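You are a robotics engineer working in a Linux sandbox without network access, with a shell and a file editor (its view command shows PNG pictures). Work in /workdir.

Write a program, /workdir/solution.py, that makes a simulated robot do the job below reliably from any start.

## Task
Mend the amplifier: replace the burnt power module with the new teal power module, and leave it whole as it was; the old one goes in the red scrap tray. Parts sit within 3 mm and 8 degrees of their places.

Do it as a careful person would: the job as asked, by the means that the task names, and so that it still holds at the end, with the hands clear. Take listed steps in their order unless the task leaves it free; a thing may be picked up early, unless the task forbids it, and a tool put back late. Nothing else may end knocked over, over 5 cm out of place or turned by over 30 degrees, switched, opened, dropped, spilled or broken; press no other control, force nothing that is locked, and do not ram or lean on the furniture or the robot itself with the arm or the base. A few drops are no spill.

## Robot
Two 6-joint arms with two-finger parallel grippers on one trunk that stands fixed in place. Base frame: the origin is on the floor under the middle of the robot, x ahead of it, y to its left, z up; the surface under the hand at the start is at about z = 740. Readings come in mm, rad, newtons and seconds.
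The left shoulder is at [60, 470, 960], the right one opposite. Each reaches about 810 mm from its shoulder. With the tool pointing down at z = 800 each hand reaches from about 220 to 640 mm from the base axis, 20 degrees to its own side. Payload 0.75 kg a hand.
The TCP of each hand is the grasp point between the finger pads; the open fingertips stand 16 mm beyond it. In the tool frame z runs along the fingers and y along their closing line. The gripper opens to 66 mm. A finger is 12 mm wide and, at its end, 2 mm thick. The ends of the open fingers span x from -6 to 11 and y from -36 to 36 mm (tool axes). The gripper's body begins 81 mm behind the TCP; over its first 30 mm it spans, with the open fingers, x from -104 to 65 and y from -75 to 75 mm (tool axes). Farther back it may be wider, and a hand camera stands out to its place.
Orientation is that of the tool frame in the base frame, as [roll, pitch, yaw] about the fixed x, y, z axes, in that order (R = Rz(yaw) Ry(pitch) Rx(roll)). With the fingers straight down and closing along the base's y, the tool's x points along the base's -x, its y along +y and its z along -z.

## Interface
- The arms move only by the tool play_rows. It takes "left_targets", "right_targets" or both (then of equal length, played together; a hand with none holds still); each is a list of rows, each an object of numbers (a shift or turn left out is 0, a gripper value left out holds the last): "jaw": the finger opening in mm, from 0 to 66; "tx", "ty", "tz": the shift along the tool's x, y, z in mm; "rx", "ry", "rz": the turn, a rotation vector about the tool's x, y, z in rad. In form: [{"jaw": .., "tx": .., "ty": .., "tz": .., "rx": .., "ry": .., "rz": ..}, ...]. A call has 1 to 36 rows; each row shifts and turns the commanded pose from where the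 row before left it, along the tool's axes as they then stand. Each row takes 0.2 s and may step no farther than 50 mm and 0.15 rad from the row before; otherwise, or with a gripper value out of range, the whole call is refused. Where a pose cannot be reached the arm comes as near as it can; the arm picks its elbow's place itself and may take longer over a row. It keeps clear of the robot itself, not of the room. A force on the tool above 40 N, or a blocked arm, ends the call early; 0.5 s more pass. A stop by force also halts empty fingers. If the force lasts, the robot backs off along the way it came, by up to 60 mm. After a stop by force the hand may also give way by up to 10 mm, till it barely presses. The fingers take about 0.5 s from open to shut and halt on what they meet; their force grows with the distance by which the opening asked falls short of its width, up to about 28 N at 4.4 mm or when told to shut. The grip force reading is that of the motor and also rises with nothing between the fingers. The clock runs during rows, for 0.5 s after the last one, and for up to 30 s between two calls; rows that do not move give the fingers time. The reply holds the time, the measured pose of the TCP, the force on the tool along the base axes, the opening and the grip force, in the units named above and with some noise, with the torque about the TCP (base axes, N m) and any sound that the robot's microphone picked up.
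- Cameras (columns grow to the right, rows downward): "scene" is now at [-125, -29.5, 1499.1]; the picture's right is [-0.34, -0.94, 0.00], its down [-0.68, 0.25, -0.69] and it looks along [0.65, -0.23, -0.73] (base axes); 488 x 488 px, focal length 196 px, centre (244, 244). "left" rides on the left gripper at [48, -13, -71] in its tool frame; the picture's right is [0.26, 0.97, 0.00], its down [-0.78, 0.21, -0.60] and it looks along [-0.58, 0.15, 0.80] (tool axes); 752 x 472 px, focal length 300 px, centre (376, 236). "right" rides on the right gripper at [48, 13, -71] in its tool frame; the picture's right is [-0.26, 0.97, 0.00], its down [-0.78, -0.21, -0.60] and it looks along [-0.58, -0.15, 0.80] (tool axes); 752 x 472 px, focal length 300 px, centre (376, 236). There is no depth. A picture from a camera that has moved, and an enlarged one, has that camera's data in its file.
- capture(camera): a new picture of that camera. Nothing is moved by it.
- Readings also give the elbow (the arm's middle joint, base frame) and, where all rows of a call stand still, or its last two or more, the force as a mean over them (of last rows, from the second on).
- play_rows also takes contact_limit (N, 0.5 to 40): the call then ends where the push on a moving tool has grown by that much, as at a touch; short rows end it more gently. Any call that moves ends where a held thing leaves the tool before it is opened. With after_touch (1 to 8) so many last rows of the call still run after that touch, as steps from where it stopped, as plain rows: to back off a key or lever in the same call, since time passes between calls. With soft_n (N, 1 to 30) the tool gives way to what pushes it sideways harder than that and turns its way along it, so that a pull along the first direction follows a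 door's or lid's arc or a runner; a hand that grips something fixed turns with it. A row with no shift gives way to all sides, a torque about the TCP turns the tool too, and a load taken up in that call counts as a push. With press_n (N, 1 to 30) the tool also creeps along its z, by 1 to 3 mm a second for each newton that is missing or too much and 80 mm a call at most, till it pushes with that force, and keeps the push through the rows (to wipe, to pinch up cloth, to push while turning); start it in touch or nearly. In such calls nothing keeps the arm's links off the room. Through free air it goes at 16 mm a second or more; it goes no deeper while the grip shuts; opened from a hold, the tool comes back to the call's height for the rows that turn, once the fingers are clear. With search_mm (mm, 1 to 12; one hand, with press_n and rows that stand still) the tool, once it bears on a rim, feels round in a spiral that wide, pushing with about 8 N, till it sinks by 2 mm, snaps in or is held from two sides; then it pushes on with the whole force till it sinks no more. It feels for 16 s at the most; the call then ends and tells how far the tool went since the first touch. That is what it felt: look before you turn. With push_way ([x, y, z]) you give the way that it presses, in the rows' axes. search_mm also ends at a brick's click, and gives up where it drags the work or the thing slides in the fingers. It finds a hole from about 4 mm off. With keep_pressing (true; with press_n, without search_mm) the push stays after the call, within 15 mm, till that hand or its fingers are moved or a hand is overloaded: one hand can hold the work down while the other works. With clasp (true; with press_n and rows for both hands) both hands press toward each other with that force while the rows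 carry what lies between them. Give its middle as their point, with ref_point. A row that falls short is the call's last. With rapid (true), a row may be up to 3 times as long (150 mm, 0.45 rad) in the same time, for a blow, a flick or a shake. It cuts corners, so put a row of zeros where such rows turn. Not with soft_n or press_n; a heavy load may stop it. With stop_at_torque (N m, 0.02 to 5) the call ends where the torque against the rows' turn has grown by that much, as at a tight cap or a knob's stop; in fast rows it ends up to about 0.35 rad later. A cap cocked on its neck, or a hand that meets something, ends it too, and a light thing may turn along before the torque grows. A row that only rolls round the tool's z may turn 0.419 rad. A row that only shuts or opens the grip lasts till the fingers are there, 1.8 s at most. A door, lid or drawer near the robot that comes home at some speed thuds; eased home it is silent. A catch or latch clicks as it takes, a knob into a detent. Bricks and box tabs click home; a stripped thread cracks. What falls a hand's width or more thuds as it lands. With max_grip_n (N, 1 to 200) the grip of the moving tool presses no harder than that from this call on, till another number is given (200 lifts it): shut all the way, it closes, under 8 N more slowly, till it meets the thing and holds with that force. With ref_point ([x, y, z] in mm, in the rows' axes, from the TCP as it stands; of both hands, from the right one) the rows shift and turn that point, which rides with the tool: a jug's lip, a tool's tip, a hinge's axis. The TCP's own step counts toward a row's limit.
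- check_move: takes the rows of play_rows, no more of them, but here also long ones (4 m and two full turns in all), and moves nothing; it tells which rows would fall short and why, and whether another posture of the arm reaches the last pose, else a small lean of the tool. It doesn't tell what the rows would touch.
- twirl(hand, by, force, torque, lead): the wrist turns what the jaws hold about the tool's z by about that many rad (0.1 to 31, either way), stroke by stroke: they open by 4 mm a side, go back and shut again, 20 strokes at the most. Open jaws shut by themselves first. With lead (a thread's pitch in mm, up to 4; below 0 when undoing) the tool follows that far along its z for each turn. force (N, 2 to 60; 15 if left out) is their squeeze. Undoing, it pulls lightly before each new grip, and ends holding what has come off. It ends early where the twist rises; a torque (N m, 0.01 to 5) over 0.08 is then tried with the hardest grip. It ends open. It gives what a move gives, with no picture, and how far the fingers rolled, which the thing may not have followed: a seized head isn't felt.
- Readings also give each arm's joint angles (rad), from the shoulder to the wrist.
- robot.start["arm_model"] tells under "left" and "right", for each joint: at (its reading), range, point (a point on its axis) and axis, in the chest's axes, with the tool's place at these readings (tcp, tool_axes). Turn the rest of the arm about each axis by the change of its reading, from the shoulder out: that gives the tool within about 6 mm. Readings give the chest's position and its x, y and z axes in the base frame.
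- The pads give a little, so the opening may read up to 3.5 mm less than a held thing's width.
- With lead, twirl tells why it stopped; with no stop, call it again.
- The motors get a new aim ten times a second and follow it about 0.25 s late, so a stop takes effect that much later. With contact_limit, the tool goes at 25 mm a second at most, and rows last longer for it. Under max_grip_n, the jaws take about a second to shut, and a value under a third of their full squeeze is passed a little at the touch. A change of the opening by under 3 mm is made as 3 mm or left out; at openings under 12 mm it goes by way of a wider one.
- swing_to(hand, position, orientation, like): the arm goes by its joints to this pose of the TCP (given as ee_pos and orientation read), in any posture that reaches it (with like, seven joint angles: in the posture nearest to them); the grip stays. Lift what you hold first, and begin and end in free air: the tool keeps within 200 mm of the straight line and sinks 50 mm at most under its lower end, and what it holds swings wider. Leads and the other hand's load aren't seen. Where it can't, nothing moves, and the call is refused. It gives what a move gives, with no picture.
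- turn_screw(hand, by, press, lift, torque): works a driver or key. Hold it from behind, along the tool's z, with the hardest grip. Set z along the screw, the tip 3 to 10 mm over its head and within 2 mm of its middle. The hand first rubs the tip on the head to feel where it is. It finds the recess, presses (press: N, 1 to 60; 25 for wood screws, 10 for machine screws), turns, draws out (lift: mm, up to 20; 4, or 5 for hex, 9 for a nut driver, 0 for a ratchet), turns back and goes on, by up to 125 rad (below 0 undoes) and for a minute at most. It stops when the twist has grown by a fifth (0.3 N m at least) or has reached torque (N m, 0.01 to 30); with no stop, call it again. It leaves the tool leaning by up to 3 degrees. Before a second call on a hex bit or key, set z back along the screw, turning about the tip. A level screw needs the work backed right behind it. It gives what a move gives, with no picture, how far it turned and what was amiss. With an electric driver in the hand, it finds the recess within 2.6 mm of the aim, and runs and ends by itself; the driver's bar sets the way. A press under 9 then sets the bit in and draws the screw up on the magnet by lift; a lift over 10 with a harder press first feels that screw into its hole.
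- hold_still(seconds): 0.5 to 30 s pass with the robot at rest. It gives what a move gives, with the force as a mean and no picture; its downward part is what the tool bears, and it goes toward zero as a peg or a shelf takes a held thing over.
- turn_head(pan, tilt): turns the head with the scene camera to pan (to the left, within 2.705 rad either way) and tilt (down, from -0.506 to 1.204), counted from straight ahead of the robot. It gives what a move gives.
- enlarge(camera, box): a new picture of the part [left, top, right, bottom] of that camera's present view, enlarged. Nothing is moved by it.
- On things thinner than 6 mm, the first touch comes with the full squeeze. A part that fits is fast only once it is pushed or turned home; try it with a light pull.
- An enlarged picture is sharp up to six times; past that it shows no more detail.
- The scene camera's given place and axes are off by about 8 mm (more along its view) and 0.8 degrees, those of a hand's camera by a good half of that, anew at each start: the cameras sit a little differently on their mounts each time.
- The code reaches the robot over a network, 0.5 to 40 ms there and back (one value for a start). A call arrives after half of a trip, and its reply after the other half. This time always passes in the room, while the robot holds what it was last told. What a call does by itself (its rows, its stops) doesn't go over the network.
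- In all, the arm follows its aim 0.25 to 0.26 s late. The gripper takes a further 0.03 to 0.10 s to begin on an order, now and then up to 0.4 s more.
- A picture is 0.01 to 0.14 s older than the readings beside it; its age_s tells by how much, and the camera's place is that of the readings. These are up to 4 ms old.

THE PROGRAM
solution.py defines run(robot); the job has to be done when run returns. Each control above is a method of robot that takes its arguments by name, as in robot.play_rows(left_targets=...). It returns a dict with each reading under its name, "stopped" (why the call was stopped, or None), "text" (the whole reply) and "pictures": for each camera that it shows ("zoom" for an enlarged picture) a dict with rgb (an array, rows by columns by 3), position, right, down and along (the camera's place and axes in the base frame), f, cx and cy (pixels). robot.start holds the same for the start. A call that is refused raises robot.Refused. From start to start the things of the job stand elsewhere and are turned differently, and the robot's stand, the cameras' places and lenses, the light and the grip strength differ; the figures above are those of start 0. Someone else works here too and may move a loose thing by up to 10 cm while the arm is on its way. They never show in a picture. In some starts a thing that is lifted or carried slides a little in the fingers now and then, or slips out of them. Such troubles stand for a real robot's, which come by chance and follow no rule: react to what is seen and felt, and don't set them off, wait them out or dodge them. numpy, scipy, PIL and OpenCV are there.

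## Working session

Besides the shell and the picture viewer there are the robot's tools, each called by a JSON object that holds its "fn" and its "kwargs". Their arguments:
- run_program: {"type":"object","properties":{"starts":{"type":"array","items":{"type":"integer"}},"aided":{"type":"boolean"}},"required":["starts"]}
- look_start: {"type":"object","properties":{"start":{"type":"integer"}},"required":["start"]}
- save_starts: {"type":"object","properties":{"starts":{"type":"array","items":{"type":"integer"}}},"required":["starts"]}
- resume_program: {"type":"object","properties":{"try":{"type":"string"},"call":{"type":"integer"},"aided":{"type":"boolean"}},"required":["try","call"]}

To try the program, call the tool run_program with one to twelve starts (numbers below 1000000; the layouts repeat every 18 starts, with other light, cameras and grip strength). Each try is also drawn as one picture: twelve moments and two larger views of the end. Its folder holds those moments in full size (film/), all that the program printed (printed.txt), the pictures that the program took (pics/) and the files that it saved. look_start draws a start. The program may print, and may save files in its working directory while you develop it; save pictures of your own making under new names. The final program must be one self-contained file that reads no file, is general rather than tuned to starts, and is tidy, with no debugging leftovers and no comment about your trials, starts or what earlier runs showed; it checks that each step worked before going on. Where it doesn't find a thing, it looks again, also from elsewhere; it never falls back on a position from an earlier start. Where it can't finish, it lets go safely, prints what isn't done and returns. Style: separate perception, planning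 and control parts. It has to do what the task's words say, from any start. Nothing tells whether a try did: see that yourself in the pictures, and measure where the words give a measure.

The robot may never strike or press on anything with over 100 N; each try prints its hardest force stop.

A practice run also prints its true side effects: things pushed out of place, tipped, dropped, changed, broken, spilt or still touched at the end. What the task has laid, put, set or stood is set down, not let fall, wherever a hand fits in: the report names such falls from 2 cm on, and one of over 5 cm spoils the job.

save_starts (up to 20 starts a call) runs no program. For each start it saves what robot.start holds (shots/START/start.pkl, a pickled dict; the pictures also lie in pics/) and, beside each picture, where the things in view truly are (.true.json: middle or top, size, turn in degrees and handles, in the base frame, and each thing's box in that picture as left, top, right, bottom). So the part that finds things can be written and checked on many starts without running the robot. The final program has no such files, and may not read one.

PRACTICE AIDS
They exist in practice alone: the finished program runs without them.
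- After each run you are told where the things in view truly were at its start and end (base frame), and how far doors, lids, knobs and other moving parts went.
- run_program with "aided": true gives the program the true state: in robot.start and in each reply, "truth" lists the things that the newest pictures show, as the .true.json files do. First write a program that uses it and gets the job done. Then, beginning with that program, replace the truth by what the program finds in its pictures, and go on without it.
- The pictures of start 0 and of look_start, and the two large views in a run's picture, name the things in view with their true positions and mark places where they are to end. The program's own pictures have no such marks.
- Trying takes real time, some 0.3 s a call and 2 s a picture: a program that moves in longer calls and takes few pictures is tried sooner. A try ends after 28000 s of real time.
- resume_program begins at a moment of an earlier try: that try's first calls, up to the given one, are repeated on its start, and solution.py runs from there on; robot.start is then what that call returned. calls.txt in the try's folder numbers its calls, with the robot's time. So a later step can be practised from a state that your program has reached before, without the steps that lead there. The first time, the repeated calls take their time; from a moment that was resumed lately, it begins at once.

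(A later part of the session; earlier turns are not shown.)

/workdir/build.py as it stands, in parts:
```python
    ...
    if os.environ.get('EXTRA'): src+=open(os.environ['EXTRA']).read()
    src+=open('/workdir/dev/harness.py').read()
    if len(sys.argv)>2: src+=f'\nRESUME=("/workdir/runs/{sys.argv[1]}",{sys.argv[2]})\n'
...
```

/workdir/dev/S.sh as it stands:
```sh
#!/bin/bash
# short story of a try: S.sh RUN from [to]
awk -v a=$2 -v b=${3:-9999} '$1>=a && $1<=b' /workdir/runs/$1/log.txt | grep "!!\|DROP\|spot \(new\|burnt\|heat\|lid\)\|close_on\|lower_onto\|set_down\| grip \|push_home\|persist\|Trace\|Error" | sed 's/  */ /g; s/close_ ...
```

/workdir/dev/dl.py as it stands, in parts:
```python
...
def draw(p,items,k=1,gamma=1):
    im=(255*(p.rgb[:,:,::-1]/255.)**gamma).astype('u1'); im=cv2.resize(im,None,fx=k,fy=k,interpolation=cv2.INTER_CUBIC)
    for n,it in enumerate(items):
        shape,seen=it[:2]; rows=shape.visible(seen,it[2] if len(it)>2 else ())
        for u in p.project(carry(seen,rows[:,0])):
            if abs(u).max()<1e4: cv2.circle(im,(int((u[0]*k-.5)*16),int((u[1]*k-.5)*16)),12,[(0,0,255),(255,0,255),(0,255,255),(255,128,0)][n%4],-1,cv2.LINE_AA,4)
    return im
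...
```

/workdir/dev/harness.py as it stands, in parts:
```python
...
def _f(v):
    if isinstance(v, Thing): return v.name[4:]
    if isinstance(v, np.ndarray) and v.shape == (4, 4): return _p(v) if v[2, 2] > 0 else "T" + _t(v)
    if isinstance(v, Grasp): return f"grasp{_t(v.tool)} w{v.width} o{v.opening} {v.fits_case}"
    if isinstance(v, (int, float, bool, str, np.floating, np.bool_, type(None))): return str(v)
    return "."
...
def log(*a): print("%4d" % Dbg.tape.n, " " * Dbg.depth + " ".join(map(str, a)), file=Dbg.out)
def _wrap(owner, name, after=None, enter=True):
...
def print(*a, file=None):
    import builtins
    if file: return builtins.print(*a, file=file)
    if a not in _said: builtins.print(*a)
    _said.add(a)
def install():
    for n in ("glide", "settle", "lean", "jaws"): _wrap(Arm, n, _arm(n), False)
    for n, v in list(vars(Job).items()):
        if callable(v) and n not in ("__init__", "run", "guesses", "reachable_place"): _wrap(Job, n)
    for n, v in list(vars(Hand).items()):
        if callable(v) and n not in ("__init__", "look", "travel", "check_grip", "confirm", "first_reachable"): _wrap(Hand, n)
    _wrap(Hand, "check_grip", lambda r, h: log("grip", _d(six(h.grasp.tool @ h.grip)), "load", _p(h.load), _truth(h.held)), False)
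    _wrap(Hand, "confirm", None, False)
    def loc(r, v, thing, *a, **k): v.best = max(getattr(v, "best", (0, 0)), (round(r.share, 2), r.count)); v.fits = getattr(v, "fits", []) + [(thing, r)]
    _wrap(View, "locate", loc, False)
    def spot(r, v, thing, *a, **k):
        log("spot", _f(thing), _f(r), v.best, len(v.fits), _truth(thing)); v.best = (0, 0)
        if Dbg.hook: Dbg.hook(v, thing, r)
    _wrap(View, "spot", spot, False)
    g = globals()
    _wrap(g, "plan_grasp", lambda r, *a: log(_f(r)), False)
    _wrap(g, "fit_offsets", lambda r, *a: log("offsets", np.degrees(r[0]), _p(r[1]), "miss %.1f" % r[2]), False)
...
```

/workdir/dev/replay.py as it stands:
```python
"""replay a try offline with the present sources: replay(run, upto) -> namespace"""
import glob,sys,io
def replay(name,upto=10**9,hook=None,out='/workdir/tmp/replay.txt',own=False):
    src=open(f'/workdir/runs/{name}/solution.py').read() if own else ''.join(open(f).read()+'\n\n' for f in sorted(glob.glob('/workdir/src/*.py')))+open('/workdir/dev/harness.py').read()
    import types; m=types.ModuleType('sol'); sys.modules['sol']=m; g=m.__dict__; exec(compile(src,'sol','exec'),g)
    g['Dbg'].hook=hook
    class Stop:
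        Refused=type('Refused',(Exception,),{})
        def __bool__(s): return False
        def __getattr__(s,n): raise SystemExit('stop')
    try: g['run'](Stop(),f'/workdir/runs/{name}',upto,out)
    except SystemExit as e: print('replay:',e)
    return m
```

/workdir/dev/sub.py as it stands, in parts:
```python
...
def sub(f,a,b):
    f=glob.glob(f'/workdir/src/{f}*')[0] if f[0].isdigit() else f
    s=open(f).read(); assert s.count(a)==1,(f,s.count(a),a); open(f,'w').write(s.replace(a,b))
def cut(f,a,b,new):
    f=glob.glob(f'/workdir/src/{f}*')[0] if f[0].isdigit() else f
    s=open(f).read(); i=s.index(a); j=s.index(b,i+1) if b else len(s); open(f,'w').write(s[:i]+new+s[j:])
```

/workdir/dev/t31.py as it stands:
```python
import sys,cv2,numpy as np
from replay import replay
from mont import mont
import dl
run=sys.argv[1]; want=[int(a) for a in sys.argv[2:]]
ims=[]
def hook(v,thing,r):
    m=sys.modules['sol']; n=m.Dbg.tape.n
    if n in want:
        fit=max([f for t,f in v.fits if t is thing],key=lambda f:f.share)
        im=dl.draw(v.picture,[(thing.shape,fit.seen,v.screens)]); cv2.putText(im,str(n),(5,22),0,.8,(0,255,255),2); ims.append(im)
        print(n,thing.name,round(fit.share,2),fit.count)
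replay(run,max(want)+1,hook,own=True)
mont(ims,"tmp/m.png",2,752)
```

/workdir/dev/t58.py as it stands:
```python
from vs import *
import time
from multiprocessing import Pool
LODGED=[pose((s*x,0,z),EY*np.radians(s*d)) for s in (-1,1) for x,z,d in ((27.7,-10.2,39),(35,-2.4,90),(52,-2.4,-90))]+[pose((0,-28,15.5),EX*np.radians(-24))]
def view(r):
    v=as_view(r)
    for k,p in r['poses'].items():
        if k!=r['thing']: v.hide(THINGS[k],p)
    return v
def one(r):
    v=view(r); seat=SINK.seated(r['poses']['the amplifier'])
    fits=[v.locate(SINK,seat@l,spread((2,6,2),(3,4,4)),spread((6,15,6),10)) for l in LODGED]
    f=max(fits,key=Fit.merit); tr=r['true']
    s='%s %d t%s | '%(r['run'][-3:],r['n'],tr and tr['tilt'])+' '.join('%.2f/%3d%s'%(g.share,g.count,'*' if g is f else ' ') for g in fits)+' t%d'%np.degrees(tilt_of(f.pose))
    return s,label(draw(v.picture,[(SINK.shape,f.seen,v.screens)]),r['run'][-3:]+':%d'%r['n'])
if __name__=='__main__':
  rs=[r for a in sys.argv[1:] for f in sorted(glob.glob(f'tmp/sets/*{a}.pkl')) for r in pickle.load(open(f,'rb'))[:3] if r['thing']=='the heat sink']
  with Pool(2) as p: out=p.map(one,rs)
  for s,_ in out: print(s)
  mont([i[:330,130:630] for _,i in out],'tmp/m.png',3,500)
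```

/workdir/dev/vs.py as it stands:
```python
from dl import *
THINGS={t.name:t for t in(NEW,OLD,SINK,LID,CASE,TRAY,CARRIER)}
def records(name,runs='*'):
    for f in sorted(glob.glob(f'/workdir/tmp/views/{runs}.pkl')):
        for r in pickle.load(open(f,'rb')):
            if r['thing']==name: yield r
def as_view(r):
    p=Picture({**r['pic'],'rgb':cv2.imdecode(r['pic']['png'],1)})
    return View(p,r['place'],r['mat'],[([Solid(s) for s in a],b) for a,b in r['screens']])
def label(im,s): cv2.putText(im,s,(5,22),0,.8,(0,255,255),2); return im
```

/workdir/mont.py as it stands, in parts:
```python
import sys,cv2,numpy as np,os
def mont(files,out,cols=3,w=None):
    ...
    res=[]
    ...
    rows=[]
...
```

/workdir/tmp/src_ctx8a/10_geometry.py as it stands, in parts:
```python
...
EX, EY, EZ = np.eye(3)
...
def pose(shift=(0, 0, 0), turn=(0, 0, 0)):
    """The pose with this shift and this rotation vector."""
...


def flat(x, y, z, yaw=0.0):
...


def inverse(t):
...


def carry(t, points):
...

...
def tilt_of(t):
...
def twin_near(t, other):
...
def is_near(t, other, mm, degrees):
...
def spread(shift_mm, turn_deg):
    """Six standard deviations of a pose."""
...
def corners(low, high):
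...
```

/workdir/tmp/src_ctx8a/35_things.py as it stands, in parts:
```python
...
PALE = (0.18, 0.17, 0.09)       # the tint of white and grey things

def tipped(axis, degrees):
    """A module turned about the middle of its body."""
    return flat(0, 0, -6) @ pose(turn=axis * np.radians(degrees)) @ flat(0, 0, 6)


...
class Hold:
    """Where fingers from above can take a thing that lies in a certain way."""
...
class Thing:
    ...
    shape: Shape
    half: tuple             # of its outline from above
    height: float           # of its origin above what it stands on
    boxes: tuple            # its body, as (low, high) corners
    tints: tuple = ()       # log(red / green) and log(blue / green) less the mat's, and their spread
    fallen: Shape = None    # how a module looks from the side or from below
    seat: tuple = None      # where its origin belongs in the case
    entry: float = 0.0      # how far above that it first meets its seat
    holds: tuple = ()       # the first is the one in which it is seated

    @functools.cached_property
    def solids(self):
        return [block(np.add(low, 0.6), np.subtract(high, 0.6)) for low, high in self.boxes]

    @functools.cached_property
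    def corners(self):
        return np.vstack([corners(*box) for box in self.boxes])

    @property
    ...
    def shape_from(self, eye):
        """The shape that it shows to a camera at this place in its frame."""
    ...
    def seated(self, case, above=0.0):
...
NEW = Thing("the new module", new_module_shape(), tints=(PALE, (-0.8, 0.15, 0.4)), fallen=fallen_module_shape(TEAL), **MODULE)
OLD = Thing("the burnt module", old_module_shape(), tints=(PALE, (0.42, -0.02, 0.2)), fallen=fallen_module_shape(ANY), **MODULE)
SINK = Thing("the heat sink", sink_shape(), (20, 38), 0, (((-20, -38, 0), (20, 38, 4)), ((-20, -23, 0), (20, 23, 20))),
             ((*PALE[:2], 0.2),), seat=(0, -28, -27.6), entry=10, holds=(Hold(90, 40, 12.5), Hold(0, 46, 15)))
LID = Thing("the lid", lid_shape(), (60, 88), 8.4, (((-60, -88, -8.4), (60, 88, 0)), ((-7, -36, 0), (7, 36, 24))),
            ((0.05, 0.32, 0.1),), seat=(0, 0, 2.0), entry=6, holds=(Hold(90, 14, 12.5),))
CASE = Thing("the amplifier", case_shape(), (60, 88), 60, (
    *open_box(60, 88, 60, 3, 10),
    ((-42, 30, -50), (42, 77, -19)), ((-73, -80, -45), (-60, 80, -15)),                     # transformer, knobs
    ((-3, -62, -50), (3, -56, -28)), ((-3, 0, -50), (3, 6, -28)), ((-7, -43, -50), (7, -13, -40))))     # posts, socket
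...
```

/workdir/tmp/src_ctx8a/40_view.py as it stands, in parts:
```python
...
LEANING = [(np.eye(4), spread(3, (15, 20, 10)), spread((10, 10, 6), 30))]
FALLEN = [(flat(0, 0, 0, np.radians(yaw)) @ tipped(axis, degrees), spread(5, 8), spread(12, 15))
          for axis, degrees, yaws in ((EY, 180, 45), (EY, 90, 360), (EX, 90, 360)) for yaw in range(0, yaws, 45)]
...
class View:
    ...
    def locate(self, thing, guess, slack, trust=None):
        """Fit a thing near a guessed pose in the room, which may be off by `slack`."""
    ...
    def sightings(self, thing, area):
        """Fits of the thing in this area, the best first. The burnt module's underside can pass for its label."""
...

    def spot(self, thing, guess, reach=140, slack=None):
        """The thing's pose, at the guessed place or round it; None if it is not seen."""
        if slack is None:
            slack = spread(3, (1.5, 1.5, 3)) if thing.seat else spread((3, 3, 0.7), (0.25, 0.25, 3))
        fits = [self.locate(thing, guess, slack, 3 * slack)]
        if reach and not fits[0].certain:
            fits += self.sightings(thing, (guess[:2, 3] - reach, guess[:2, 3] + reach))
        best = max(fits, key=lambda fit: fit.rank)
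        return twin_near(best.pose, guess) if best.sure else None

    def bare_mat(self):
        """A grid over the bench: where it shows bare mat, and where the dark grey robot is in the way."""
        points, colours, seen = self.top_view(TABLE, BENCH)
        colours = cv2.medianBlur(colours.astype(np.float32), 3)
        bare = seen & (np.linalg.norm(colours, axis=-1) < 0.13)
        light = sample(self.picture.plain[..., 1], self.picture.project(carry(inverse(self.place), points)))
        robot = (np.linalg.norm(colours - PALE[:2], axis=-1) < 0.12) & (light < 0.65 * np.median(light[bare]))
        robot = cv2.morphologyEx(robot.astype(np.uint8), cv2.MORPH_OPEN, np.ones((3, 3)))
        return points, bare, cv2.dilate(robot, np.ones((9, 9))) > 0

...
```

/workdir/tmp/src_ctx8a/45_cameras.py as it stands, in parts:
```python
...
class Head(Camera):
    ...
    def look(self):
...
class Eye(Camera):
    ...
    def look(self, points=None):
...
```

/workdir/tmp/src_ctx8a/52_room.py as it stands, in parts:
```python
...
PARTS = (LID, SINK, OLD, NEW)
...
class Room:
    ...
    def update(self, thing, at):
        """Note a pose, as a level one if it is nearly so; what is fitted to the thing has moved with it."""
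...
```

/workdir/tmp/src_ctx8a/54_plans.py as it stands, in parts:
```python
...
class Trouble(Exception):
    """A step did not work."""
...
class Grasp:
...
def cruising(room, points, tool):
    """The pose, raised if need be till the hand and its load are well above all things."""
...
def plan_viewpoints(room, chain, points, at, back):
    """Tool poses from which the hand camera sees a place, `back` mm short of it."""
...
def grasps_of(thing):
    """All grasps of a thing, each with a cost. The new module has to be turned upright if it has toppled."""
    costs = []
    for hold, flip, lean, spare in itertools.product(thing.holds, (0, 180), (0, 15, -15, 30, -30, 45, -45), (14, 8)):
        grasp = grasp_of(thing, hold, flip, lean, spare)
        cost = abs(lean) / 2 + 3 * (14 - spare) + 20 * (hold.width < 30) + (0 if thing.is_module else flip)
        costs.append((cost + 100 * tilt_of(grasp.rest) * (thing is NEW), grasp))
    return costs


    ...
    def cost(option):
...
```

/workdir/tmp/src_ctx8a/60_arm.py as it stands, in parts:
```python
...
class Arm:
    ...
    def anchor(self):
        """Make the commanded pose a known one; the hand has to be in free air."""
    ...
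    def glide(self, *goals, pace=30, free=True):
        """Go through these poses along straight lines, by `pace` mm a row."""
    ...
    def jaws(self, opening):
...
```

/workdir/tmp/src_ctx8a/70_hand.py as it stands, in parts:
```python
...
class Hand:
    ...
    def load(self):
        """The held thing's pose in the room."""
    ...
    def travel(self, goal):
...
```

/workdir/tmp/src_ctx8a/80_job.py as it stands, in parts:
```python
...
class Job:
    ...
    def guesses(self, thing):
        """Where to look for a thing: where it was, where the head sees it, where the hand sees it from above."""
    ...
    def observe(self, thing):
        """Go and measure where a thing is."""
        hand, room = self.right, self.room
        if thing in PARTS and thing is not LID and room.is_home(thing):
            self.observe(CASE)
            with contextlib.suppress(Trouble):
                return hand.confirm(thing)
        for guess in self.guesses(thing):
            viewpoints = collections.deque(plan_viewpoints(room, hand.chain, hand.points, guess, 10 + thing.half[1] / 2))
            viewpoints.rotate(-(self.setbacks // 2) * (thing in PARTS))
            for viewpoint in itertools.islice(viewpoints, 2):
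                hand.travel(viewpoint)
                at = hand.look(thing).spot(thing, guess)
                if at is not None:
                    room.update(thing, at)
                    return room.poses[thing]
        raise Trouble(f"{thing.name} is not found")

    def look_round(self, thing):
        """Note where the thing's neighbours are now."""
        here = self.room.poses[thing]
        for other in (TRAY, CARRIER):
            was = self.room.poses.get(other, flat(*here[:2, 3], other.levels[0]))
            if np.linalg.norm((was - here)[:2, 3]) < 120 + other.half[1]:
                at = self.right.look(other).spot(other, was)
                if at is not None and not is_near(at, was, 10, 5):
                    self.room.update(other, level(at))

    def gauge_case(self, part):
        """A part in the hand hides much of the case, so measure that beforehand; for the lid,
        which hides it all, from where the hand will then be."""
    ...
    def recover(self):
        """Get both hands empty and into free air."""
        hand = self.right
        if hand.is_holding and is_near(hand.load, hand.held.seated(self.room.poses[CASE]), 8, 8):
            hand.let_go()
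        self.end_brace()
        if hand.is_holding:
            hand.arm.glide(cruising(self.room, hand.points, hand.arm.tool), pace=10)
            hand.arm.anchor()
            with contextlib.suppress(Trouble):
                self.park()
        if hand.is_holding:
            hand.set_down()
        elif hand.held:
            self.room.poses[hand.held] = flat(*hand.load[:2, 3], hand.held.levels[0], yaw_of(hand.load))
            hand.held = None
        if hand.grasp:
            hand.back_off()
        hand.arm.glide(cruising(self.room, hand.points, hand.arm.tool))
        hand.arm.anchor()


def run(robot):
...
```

View /workdir/tmp/m.png

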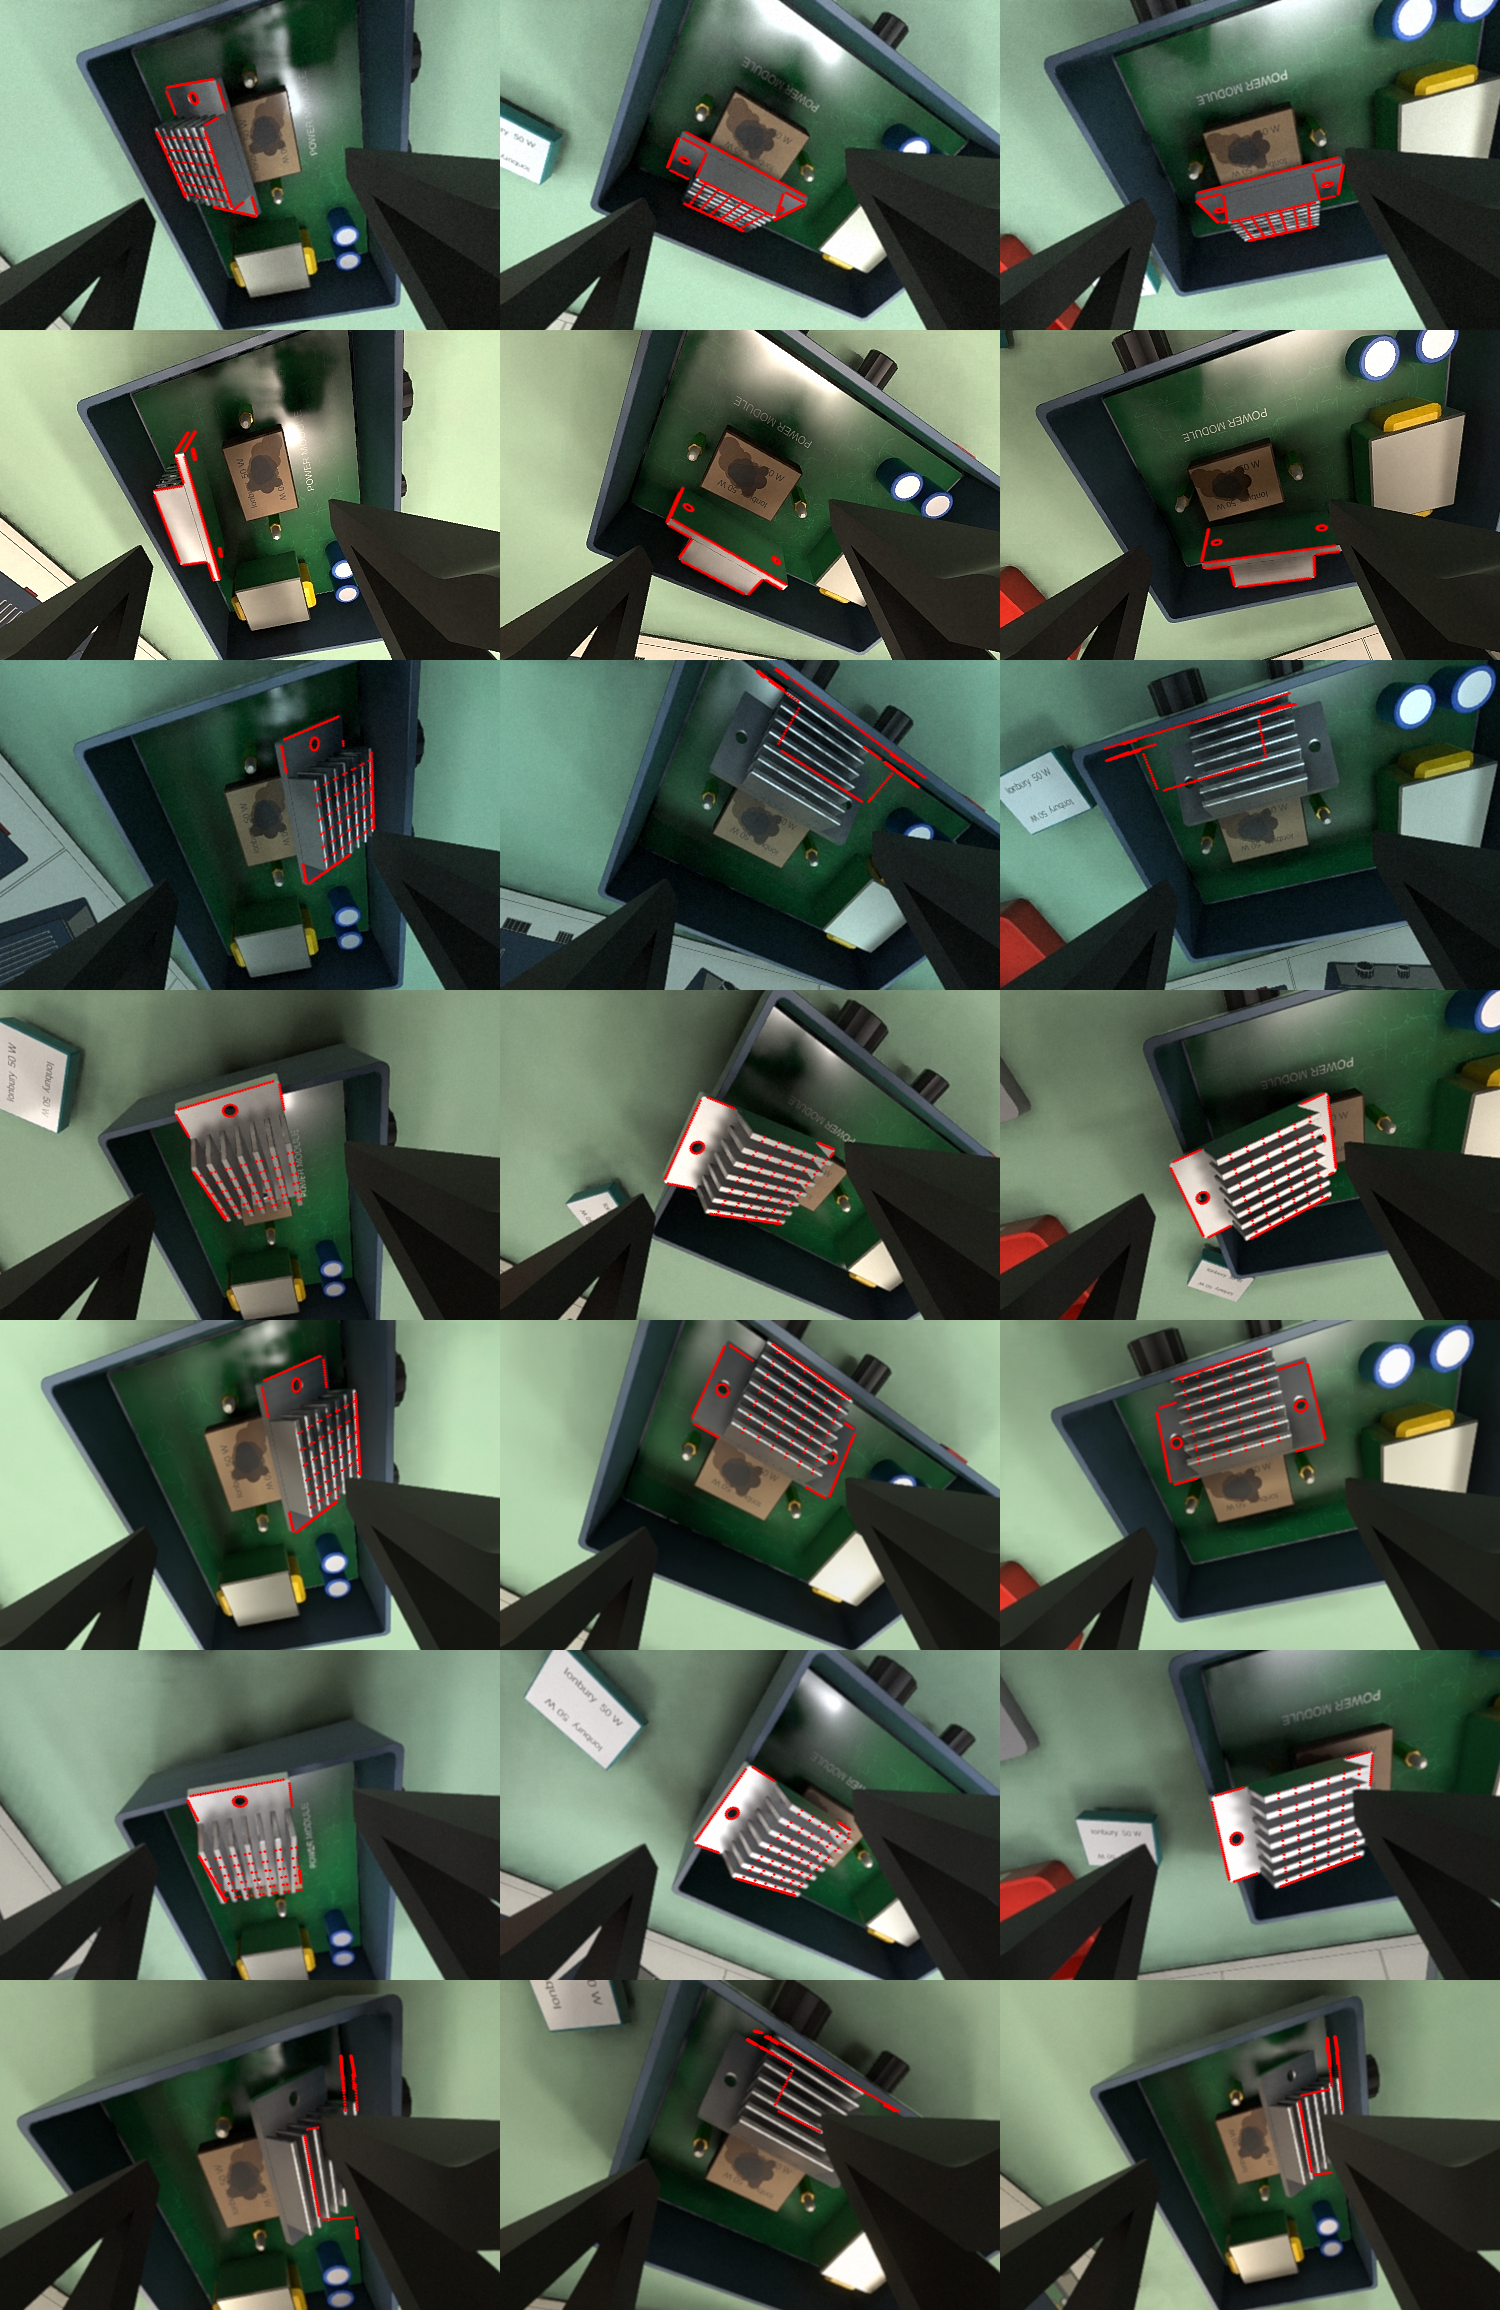

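```bash
cd /workdir; cat > tmp/ed.py <<'EOF'
from sub import *
sub('35','''def tipped(axis, degrees):
    """A module turned about the middle of its body."""
    return flat(0, 0, -6) @ pose(turn=axis * np.radians(degrees)) @ flat(0, 0, 6)
''','''def tipped(axis, degrees, middle=-6):
    """A thing turned about a point of its z axis; by default, the middle of a module's body."""
    return flat(0, 0, middle) @ pose(turn=axis * np.radians(degrees)) @ flat(0, 0, -middle)
''')
sub('35','''    holds: tuple = ()       # the first is the one in which it is seated
''','''    holds: tuple = ()       # the first is the one in which it is seated
    lodgings: tuple = ()    # poses, from its seat, in which it sticks if it slides off
''')
sub('35','''             ((*PALE[:2], 0.2),), seat=(0, -28, -27.6), entry=10, holds=(Hold(90, 40, 12.5), Hold(0, 46, 15)))
''','''             ((*PALE[:2], 0.2),), seat=(0, -28, -27.6), entry=10,
             holds=(Hold(90, 40, 12.5), Hold(0, 46, 15), *(Hold(0, 46, 24, tipped(EY, side, 14)) for side in (90, -90))),
             lodgings=(flat(0, -28, 15.5) @ tipped(EX, -24, 0),     # on the rim; then between the module and a wall
                       *(flat(s * x, 0, z) @ tipped(EY, s * lean, 0)
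                         for x, z, lean in ((27.7, -10.2, 39), (35, -2.4, 90)) for s in (-1, 1))))
''')
sub('40','''FALLEN = [''','''LODGED = spread((2, 6, 2), (3, 4, 4)), spread((6, 15, 6), 10)
FALLEN = [''')
cut('40','    def spot(','    def bare_mat','''    def fits_round(self, thing, guess, reach=140, slack=None, lodgings=()):
        """Sure fits of the thing, the best first: at the guessed pose, else round it and where it may have lodged."""
        if slack is None:
            slack = spread(3, (1.5, 1.5, 3)) if thing.seat else spread((3, 3, 0.7), (0.25, 0.25, 3))
        fits = [self.locate(thing, guess, slack, 3 * slack)]
        if reach and not fits[0].certain:
            fits += self.sightings(thing, (guess[:2, 3] - reach, guess[:2, 3] + reach))
            fits += [self.locate(thing, at, *LODGED) for at in lodgings]
        return sorted((fit for fit in fits if fit.sure), key=lambda fit: -fit.rank)

    def spot(self, thing, guess, reach=140, slack=None):
        """The thing's pose, at the guessed place or round it; None if it is not seen."""
        return next((twin_near(fit.pose, guess) for fit in self.fits_round(thing, guess, reach, slack)), None)

''')
s=open('src/40_view.py').read().rstrip('\n')+'''


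def is_plain(fit, guess):
    """Whether one view is enough: the fit is two of certain, level and as expected."""
    return sum(map(int, (fit.certain, tilt_of(fit.pose) < 0.08, is_near(fit.pose, guess, 15, 10)))) >= 2


def agreed_pose(thing, views, fits):
    """Of these fits, the pose that the views bear out best; None unless two of them do."""
    best, most = None, 0
    for fit in fits:
        checks = [view.locate(thing, fit.pose, spread(2, 2)) for view in views]
        ranks = [check.rank for check in checks if check.sure and is_near(check.pose, fit.pose, 5, 7)]
        if len(ranks) > 1 and sum(ranks) > most:
            best, most = fit.pose, sum(ranks)
    return best
'''
open('src/40_view.py','w').write(s)
cut('80','        for guess in self.guesses(thing):','    def look_round','''        for guess in self.guesses(thing):
            at = self.measure(thing, guess)
            if at is not None:
                room.update(thing, twin_near(at, guess))
                return room.poses[thing]
        raise Trouble(f"{thing.name} is not found")

    def measure(self, thing, guess):
        """Look round a guessed pose, from up to three sides; gives the thing's pose or None."""
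        hand, views, fits = self.right, [], []
        lodgings = [thing.seated(self.room.poses[CASE]) @ lie for lie in thing.lodgings]
        viewpoints = collections.deque(plan_viewpoints(self.room, hand.chain, hand.points, guess, 10 + thing.half[1] / 2))
        viewpoints.rotate(-(self.setbacks // 2) * (thing in PARTS))
        for viewpoint in itertools.islice(viewpoints, 3):
            hand.travel(viewpoint)
            views.append(hand.look(thing))
            found = views[-1].fits_round(thing, guess, lodgings=lodgings)
            if found and is_plain(found[0], guess):
                return found[0].pose
            fits += found[:3]
        return agreed_pose(thing, views, fits)

''')
sub('80','''        hand.arm.glide(cruising(self.room, hand.points, hand.arm.tool))
        hand.arm.anchor()
''','''        hand.arm.glide(cruising(self.room, hand.points, hand.arm.tool))
        hand.arm.anchor()
        hand.arm.jaws(66)
''')
sub('54','''All grasps of a thing, each with a cost. The new module has to be turned upright if it has toppled.''','''All grasps of a thing, each with a cost. What is to be fitted has to be turned upright if it has toppled.''')
sub('54','(thing is NEW), grasp','(thing is not OLD), grasp')
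sub('dev/harness.py','''    _wrap(View, "spot", spot, False)
''','''    _wrap(View, "fits_round", lambda r, *a, **k: spot(r[0].pose if r else None, *a, **k), False)
''')
sub('dev/harness.py','''    _wrap(g, "plan_grasp"''','''    _wrap(g, "agreed_pose", lambda r, t, v, f: log("spot", _f(t), "AGREED", _f(r), len(f)), False)
    _wrap(g, "plan_grasp"''')
sub('dev/harness.py','''"guesses", "reachable_place"''','''"guesses", "measure", "varied"''')
EOF
PYTHONPATH=$PYTHONPATH:dev:. python3 tmp/ed.py; cat > dev/t59.py <<'EOF'
from vs import *
from t58 import view
import time
from multiprocessing import Pool
def one(rs):
    th=THINGS[rs[0]['thing']]; guess=rs[0]['guess']; t=time.time()
    lod=[th.seated(rs[0]['poses']['the amplifier'])@l for l in th.lodgings]
    views=[];fits=[];at=None;s=''
    for r in rs:
        views.append(view(r)); found=views[-1].fits_round(th,guess,lodgings=lod)
        s+=' ['+' '.join('%.2f/%d/t%d'%(f.share,f.count,np.degrees(tilt_of(f.pose))) for f in found[:3])+']'
        if found and is_plain(found[0],guess): at=found[0].pose; s+=' plain'; break
        fits+=found[:3]
    else: at=agreed_pose(th,views,fits)
    tr=next((r['true'] for r in rs if r['true']),None)
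    mid=th.corners.min(0)/2+th.corners.max(0)/2
    return '%s %d %s true %s t%s -> %s %.0fs'%(rs[0]['run'][-3:],rs[0]['n'],th.name[4:8],tr and tr['centre'],tr and tr['tilt'],None if at is None else (carry(at,mid).round().tolist(),round(np.degrees(tilt_of(at)))),time.time()-t)+s
if __name__=='__main__':
  sets=[]
  for a in sys.argv[1:]:
    for f in sorted(glob.glob(f'tmp/sets/{a}*.pkl')):
        rs=pickle.load(open(f,'rb'))
        for e in sorted({r['event'] for r in rs}):
            g=[r for r in rs if r['event']==e and not r['zoom']][:3]
            if g: sets.append(g)
  with Pool(2) as p:
    for s in p.imap(one,sets): print(s,flush=True)
EOF
PYTHONPATH=$PYTHONPATH:dev:. python3 dev/t59.py 035 034
```

```text
118 78 heat true [489.0, -55.0, 770.0] t39 -> ([486.0, -52.0, 770.0], 38) 21s [0.96/312/t38 0.83/379/t42] [0.97/404/t37 0.73/401/t39 0.71/275/t86] [0.93/414/t38 0.81/406/t43]
119 45 lid true [357.0, -117.0, 816.0] t0 -> None 4s [] [] []
119 107 heat true [389.0, -61.0, 771.0] t40 -> ([391.0, -64.0, 771.0], 40) 15s [0.97/323/t39 0.90/396/t41 0.74/277/t84] [0.93/406/t40 0.77/275/t83] [0.97/415/t40]
120 72 heat true [423.0, -209.0, 754.0] t169 -> None 21s [] [] [0.79/311/t36 0.77/273/t36 0.72/167/t10]
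121 76 heat true [482.0, -162.0, 750.0] t180 -> None 25s [0.76/246/t55] [0.72/178/t0 0.72/178/t0 0.72/178/t0] [0.75/148/t83]
122 76 heat true [449.0, -51.0, 770.0] t90 -> ([441.0, -39.0, 770.0], 90) 18s [0.95/276/t89] [1.00/275/t89 0.92/281/t33] [0.99/237/t89 0.97/363/t37]
123 86 heat true [422.0, -57.0, 770.0] t39 -> ([421.0, -53.0, 767.0], 38) 26s [0.88/251/t37] [0.77/248/t43 0.76/267/t36 0.71/256/t88] [0.80/261/t37 0.79/279/t33 0.74/278/t39]
124 82 heat true [355.0, -85.0, 797.0] t25 -> ([362.0, -96.0, 797.0], 25) 14s [0.99/204/t24] [1.00/219/t24 0.72/264/t88] [1.00/260/t24]
125 77 heat true [422.0, -161.0, 750.0] t0 -> ([415.0, -147.0, 750.0], 1) 4s [1.00/251/t0] plain
126 71 heat true [421.0, -55.0, 770.0] t38 -> ([416.0, -50.0, 770.0], 40) 18s [0.83/249/t40 0.71/228/t84] [0.78/270/t38] [0.80/279/t39 0.71/250/t53]
127 74 heat true [327.0, -98.0, 750.0] t0 -> None 14s [0.73/246/t75] [] []
128 77 heat true [414.0, -81.0, 797.0] t23 -> ([428.0, -92.0, 798.0], 23) 21s [0.71/216/t22] [0.98/217/t23 0.81/262/t36 0.71/211/t85] [0.98/224/t23 0.76/280/t40]
129 81 heat true [456.0, -57.0, 783.0] t0 -> ([456.0, -46.0, 785.0], 0) 2s [0.97/255/t0] plain
111 70 heat true [421.0, -58.0, 770.0] t38 -> ([420.0, -47.0, 770.0], 37) 17s [0.83/145/t36] [0.82/204/t40 0.78/220/t90 0.75/211/t20] [0.85/199/t39 0.70/233/t94]
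111 265 new  true [435.0, -67.0, 761.0] t7 -> ([432.0, -56.0, 764.0], 9) 16s [0.88/159/t6] [0.90/147/t6] [0.84/153/t8 0.80/153/t9]
114 74 heat true [434.0, -137.0, 779.0] t71 -> None 21s [0.75/254/t89] [0.80/136/t8 0.72/331/t34] [0.74/231/t95]
114 174 new  true [383.0, -28.0, 771.0] t90 -> None 18s [0.92/84/t88] [] []
115 214 new  true [497.0, -281.0, 754.0] t180 -> None 26s [] [0.84/140/t109 0.73/95/t56] []
116 176 new  true [374.0, -188.0, 750.0] t29 -> ([369.0, -178.0, 750.0], 28) 31s [] [0.78/164/t27] [0.78/164/t27]
```

```bash
cd /workdir; dev/S.sh 035_start119 38 70; cat > dev/t60.py <<'EOF'
from vs import *
from t58 import view
ims=[]
for a in sys.argv[2:]:
    run,ns=a.split(':')
    for r in pickle.load(open(glob.glob(f'tmp/sets/*{run}.pkl')[-1],'rb')):
        if str(r['n']) in ns.split(','):
            v=view(r); th=THINGS[r['thing']]; g=r['guess']
            fits=v.sightings(th,(g[:2,3]-140,g[:2,3]+140)); tr=r['true']
            print(run,r['n'],tr and (tr['centre'],tr['yaw'],tr['tilt']),[(round(f.share,2),f.count,f.pose[:3,3].round().tolist(),round(np.degrees(tilt_of(f.pose)))) for f in fits[:3]])
            ims.append(label(draw(v.picture,[(th.shape_from(inverse(f.seen)[:3,3]),f.seen,v.screens) for f in fits[:1]]),run+':'+str(r['n'])))
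mont(ims,'tmp/m.png',int(sys.argv[1]),min(752,1500//int(sys.argv[1])))
EOF
python3 - <<'EOF'
import pickle
for r in ('034_start114','034_start115','035_start119'): print(r,[(x['n'],x['zoom']) for x in pickle.load(open(f'/workdir/tmp/sets/{r}.pkl','rb'))][:14])
EOF
```

```text
 39 !! glide Trouble('stopped in row 6 (right hand): the held thing left the tool; the commanded pose is now the measured one')
 45 spot lid None (0.18, 265) 1 true(357 -117 816 y-16 t0)
 47 spot lid None (0.25, 207) 1 true(357 -117 816 y-16 t0)
 51 spot lid [358.4 -119.0 807.5 y-16.3 t0.2] (0.95, 369) 1 true(357 -117 816 y-16 t0)
 51 lid grasp[0.0 2.8 21.5 y90.0 t0.0] w14 o28 True
 54 spot lid [358.6 -119.2 807.5 y-16.3 t0.1] (0.92, 214) 1 true(357 -117 816 y-16 t0)
 58 spot lid [358.3 -119.3 807.2 y-16.2 t0.3] (0.91, 197) 1 true(357 -117 816 y-16 t0)
 61 grip 0.0 -0.3 0.6 0.6 -0.2 0.1 load [356.1 -122.8 840.8 y-16.4 t0.5] true(354 -120 850 y-16 t1)
 64 grip -0.0 -0.3 -8.0 0.6 -0.0 -0.0 load [442.7 -490.3 766.2 y-90.1 t0.4] true(443 -485 776 y-90 t0)
 64 lower_onto [440.0 -490.0 748.4 y-90.0 t0.0]
034_start114 [(74, False), (78, False), (96, False), (97, True), (100, True), (104, True), (174, False), (176, False), (178, False), (182, False), (184, False), (187, True), (191, True), (195, False)]
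034_start115 [(214, False), (216, False), (220, False), (224, False), (225, False), (228, True), (235, True)]
035_start119 [(45, False), (47, False), (51, False), (54, True), (58, True), (107, False), (109, False), (111, False)]
```

```bash
cd /workdir; PYTHONPATH=$PYTHONPATH:dev:. python3 dev/t60.py 3 119:45,47 114:74,174,176,178 115:214,216,224; dev/S.sh 034_start115 208 330 | cut -c1-125
```

```text
119 45 ([357.0, -117.0, 816.0], -106.0, 0) []
119 47 ([357.0, -117.0, 816.0], -106.0, 0) []
114 74 ([434.0, -137.0, 779.0], -90.0, 71) [(0.68, 176, [431.0, -125.0, 774.0], 17), (0.64, 196, [414.0, -85.0, 794.0], 9), (0.55, 150, [432.0, -134.0, 773.0], 1)]
114 174 ([383.0, -28.0, 771.0], -41.0, 90) [(0.92, 84, [373.0, -35.0, 768.0], 88)]
114 176 ([383.0, -28.0, 771.0], -41.0, 90) [(0.49, 56, [454.0, -83.0, 746.0], 71)]
114 178 ([383.0, -28.0, 771.0], -41.0, 90) [(0.68, 47, [449.0, -115.0, 751.0], 97)]
115 214 ([497.0, -281.0, 754.0], 99.0, 180) [(0.49, 145, [568.0, -152.0, 761.0], 61)]
115 216 ([497.0, -281.0, 754.0], 99.0, 180) [(0.84, 140, [607.0, -161.0, 758.0], 110), (0.73, 95, [604.0, -146.0, 762.0], 57), (0.52, 164, [558.0, -181.0, 773.0], 76)]
115 224 ([497.0, -281.0, 754.0], 99.0, 180) [(0.9, 152, [499.0, -274.0, 743.0], 175), (0.64, 164, [637.0, -138.0, 755.0], 33), (0.61, 164, [647.0, -133.0, 757.0], 9)]
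 208 DROP the new module [509.4 -272.8 868.1 y1.2 t0.4]
 208 !! seat Trouble('dropped')
 216 spot new module T[606.9 -161.2 757.8 y-141.3 t70.1] (0.84, 140) 77 true(497 -281 754 y9 t180)
 216 !! plan_grasp Trouble('the fingers cannot get at the new module')
 216 !! pick Trouble('the new module is hemmed in')
 224 spot new module T[499.6 -274.3 742.9 y-170.2 t5.1] (1.0, 29) 28 true(497 -281 754 y9 t180)
 225 new module grasp[2.8 0.0 -21.0 y0.0 t180.0] w44 o52 False
 228 spot new module T[498.7 -275.4 743.4 y-170.9 t3.2] (0.72, 174) 1 true(497 -281 754 y9 t180)
 235 spot new module T[499.2 -275.0 742.7 y-170.7 t3.3] (0.92, 143) 1 true(498 -280 754 y9 t180)
 238 grip 0.4 -0.1 0.2 0.9 0.1 -0.2 load [496.7 -274.5 817.1 y159.3 t178.3] true(495 -280 828 y9 t179)
 241 grip 0.6 -0.3 0.7 1.2 -0.2 -0.3 load [382.2 -197.5 767.3 y-1.9 t179.4] true(382 -203 779 y0 t178)
 241 lower_onto T[380.0 -200.0 740.0 y180.0 t0.0]
 253 spot new module T[382.4 -198.3 735.0 y-178.9 t4.8] (0.82, 202) 58 true(380 -205 750 y-1 t180)
 255 new module grasp[8.3 0.0 -25.9 y-180.0 t135.0] w24 o38 False
 258 spot new module None (0.0, 196) 1 true(461 -205 750 y-1 t180)
 258 !! confirm Trouble('the new module is no longer seen where it was')
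 264 spot new module [458.9 -200.6 755.3 y-145.9 t86.9] (1.0, 59) 39 true(461 -205 750 y-1 t180)
 265 new module grasp[21.0 -5.0 -6.0 y-105.0 t90.0] w12.3 o26.3 False
 268 spot new module None (0.13, 135) 1 true(461 -205 750 y-1 t180)
 268 !! confirm Trouble('the new module is no longer seen where it was')
 274 spot new module T[463.1 -200.6 736.4 y179.8 t2.3] (0.9, 220) 26 true(461 -205 750 y-1 t180)
 275 new module grasp[-4.4 -0.0 -29.8 y-180.0 t135.0] w24 o32 False
 278 spot new module None (0.57, 196) 1 true(461 -205 750 y-1 t180)
 278 !! confirm Trouble('the new module is no longer seen where it was')
 284 spot new module T[462.6 -200.7 736.9 y179.7 t2.8] (0.92, 223) 1 true(461 -205 750 y-1 t180)
 285 new module grasp[-4.4 -0.0 -29.8 y-180.0 t135.0] w24 o32 False
 288 spot new module None (0.63, 212) 1 true(461 -205 750 y-1 t180)
 288 !! confirm Trouble('the new module is no longer seen where it was')
 294 spot new module T[458.0 -197.1 734.2 y179.5 t5.4] (0.98, 150) 96 true(461 -205 750 y-1 t180)
 295 new module grasp[2.8 0.0 -30.5 y0.0 t180.0] w24 o38 False
 298 spot new module None (0.69, 236) 1 true(461 -205 750 y-1 t180)
 298 !! confirm Trouble('the new module is no longer seen where it was')
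 304 spot new module T[457.5 -197.0 734.5 y179.0 t7.1] (0.97, 155) 1 true(461 -205 750 y-1 t180)
 305 new module grasp[2.8 0.0 -30.5 y0.0 t180.0] w24 o38 False
 308 spot new module T[462.3 -199.9 737.3 y-179.7 t3.7] (0.92, 183) 1 true(461 -205 750 y-1 t180)
 313 spot new module T[464.8 -198.5 737.7 y-179.8 t2.3] (0.78, 205) 1 true(464 -204 750 y0 t180)
 317 grip 2.4 0.5 0.5 0.1 0.3 -0.8 load [468.0 -197.4 819.6 y179.3 t177.2] true(467 -202 831 y0 t180)
 320 grip 2.5 0.5 1.2 -0.3 -0.4 -0.6 load [380.2 -199.0 763.3 y-135.5 t179.1] true(380 -203 775 y-1 t177)
 320 lower_onto T[380.0 -200.0 740.0 y180.0 t0.0]
```

View /workdir/tmp/m.png

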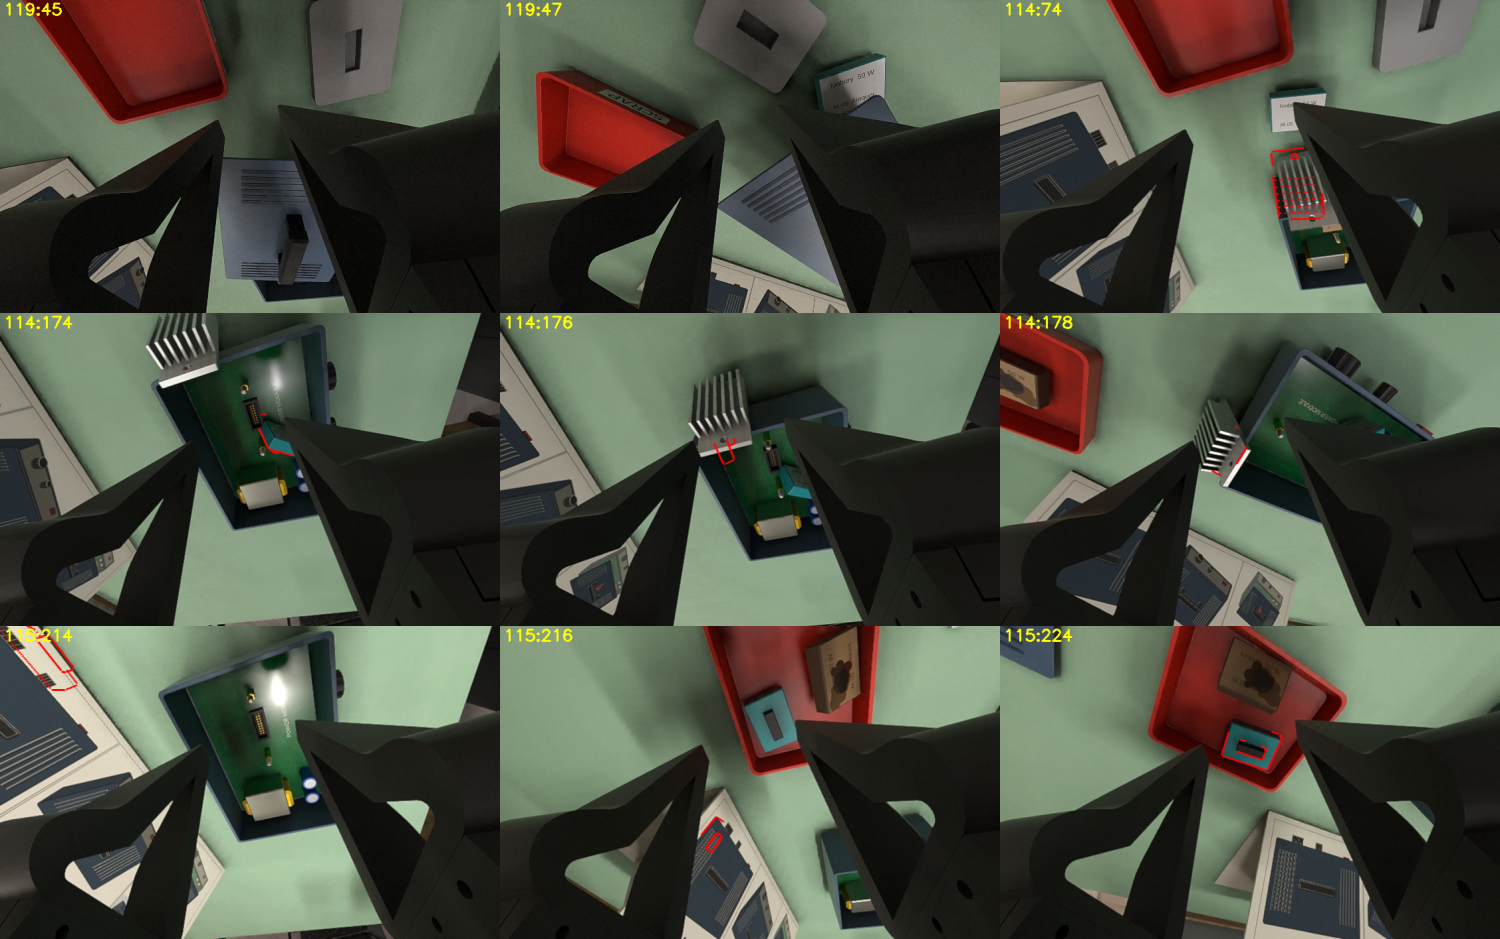

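```bash
cd /workdir; sed -i 's/im=dl.draw(v.picture,\[(thing.shape,/im=dl.draw(v.picture,[(thing.shape_from(dl.inverse(fit.seen)[:3,3]),/' dev/t31.py; PYTHONPATH=$PYTHONPATH:dev:. python3 dev/t31.py 034_start115 228 278 298 313 | tail -5
```

```text
fit the new module: the new module is no longer seen where it was
278 the new module 0.57 196
298 the new module 0.69 236
313 the new module 0.78 205
replay: stop
```

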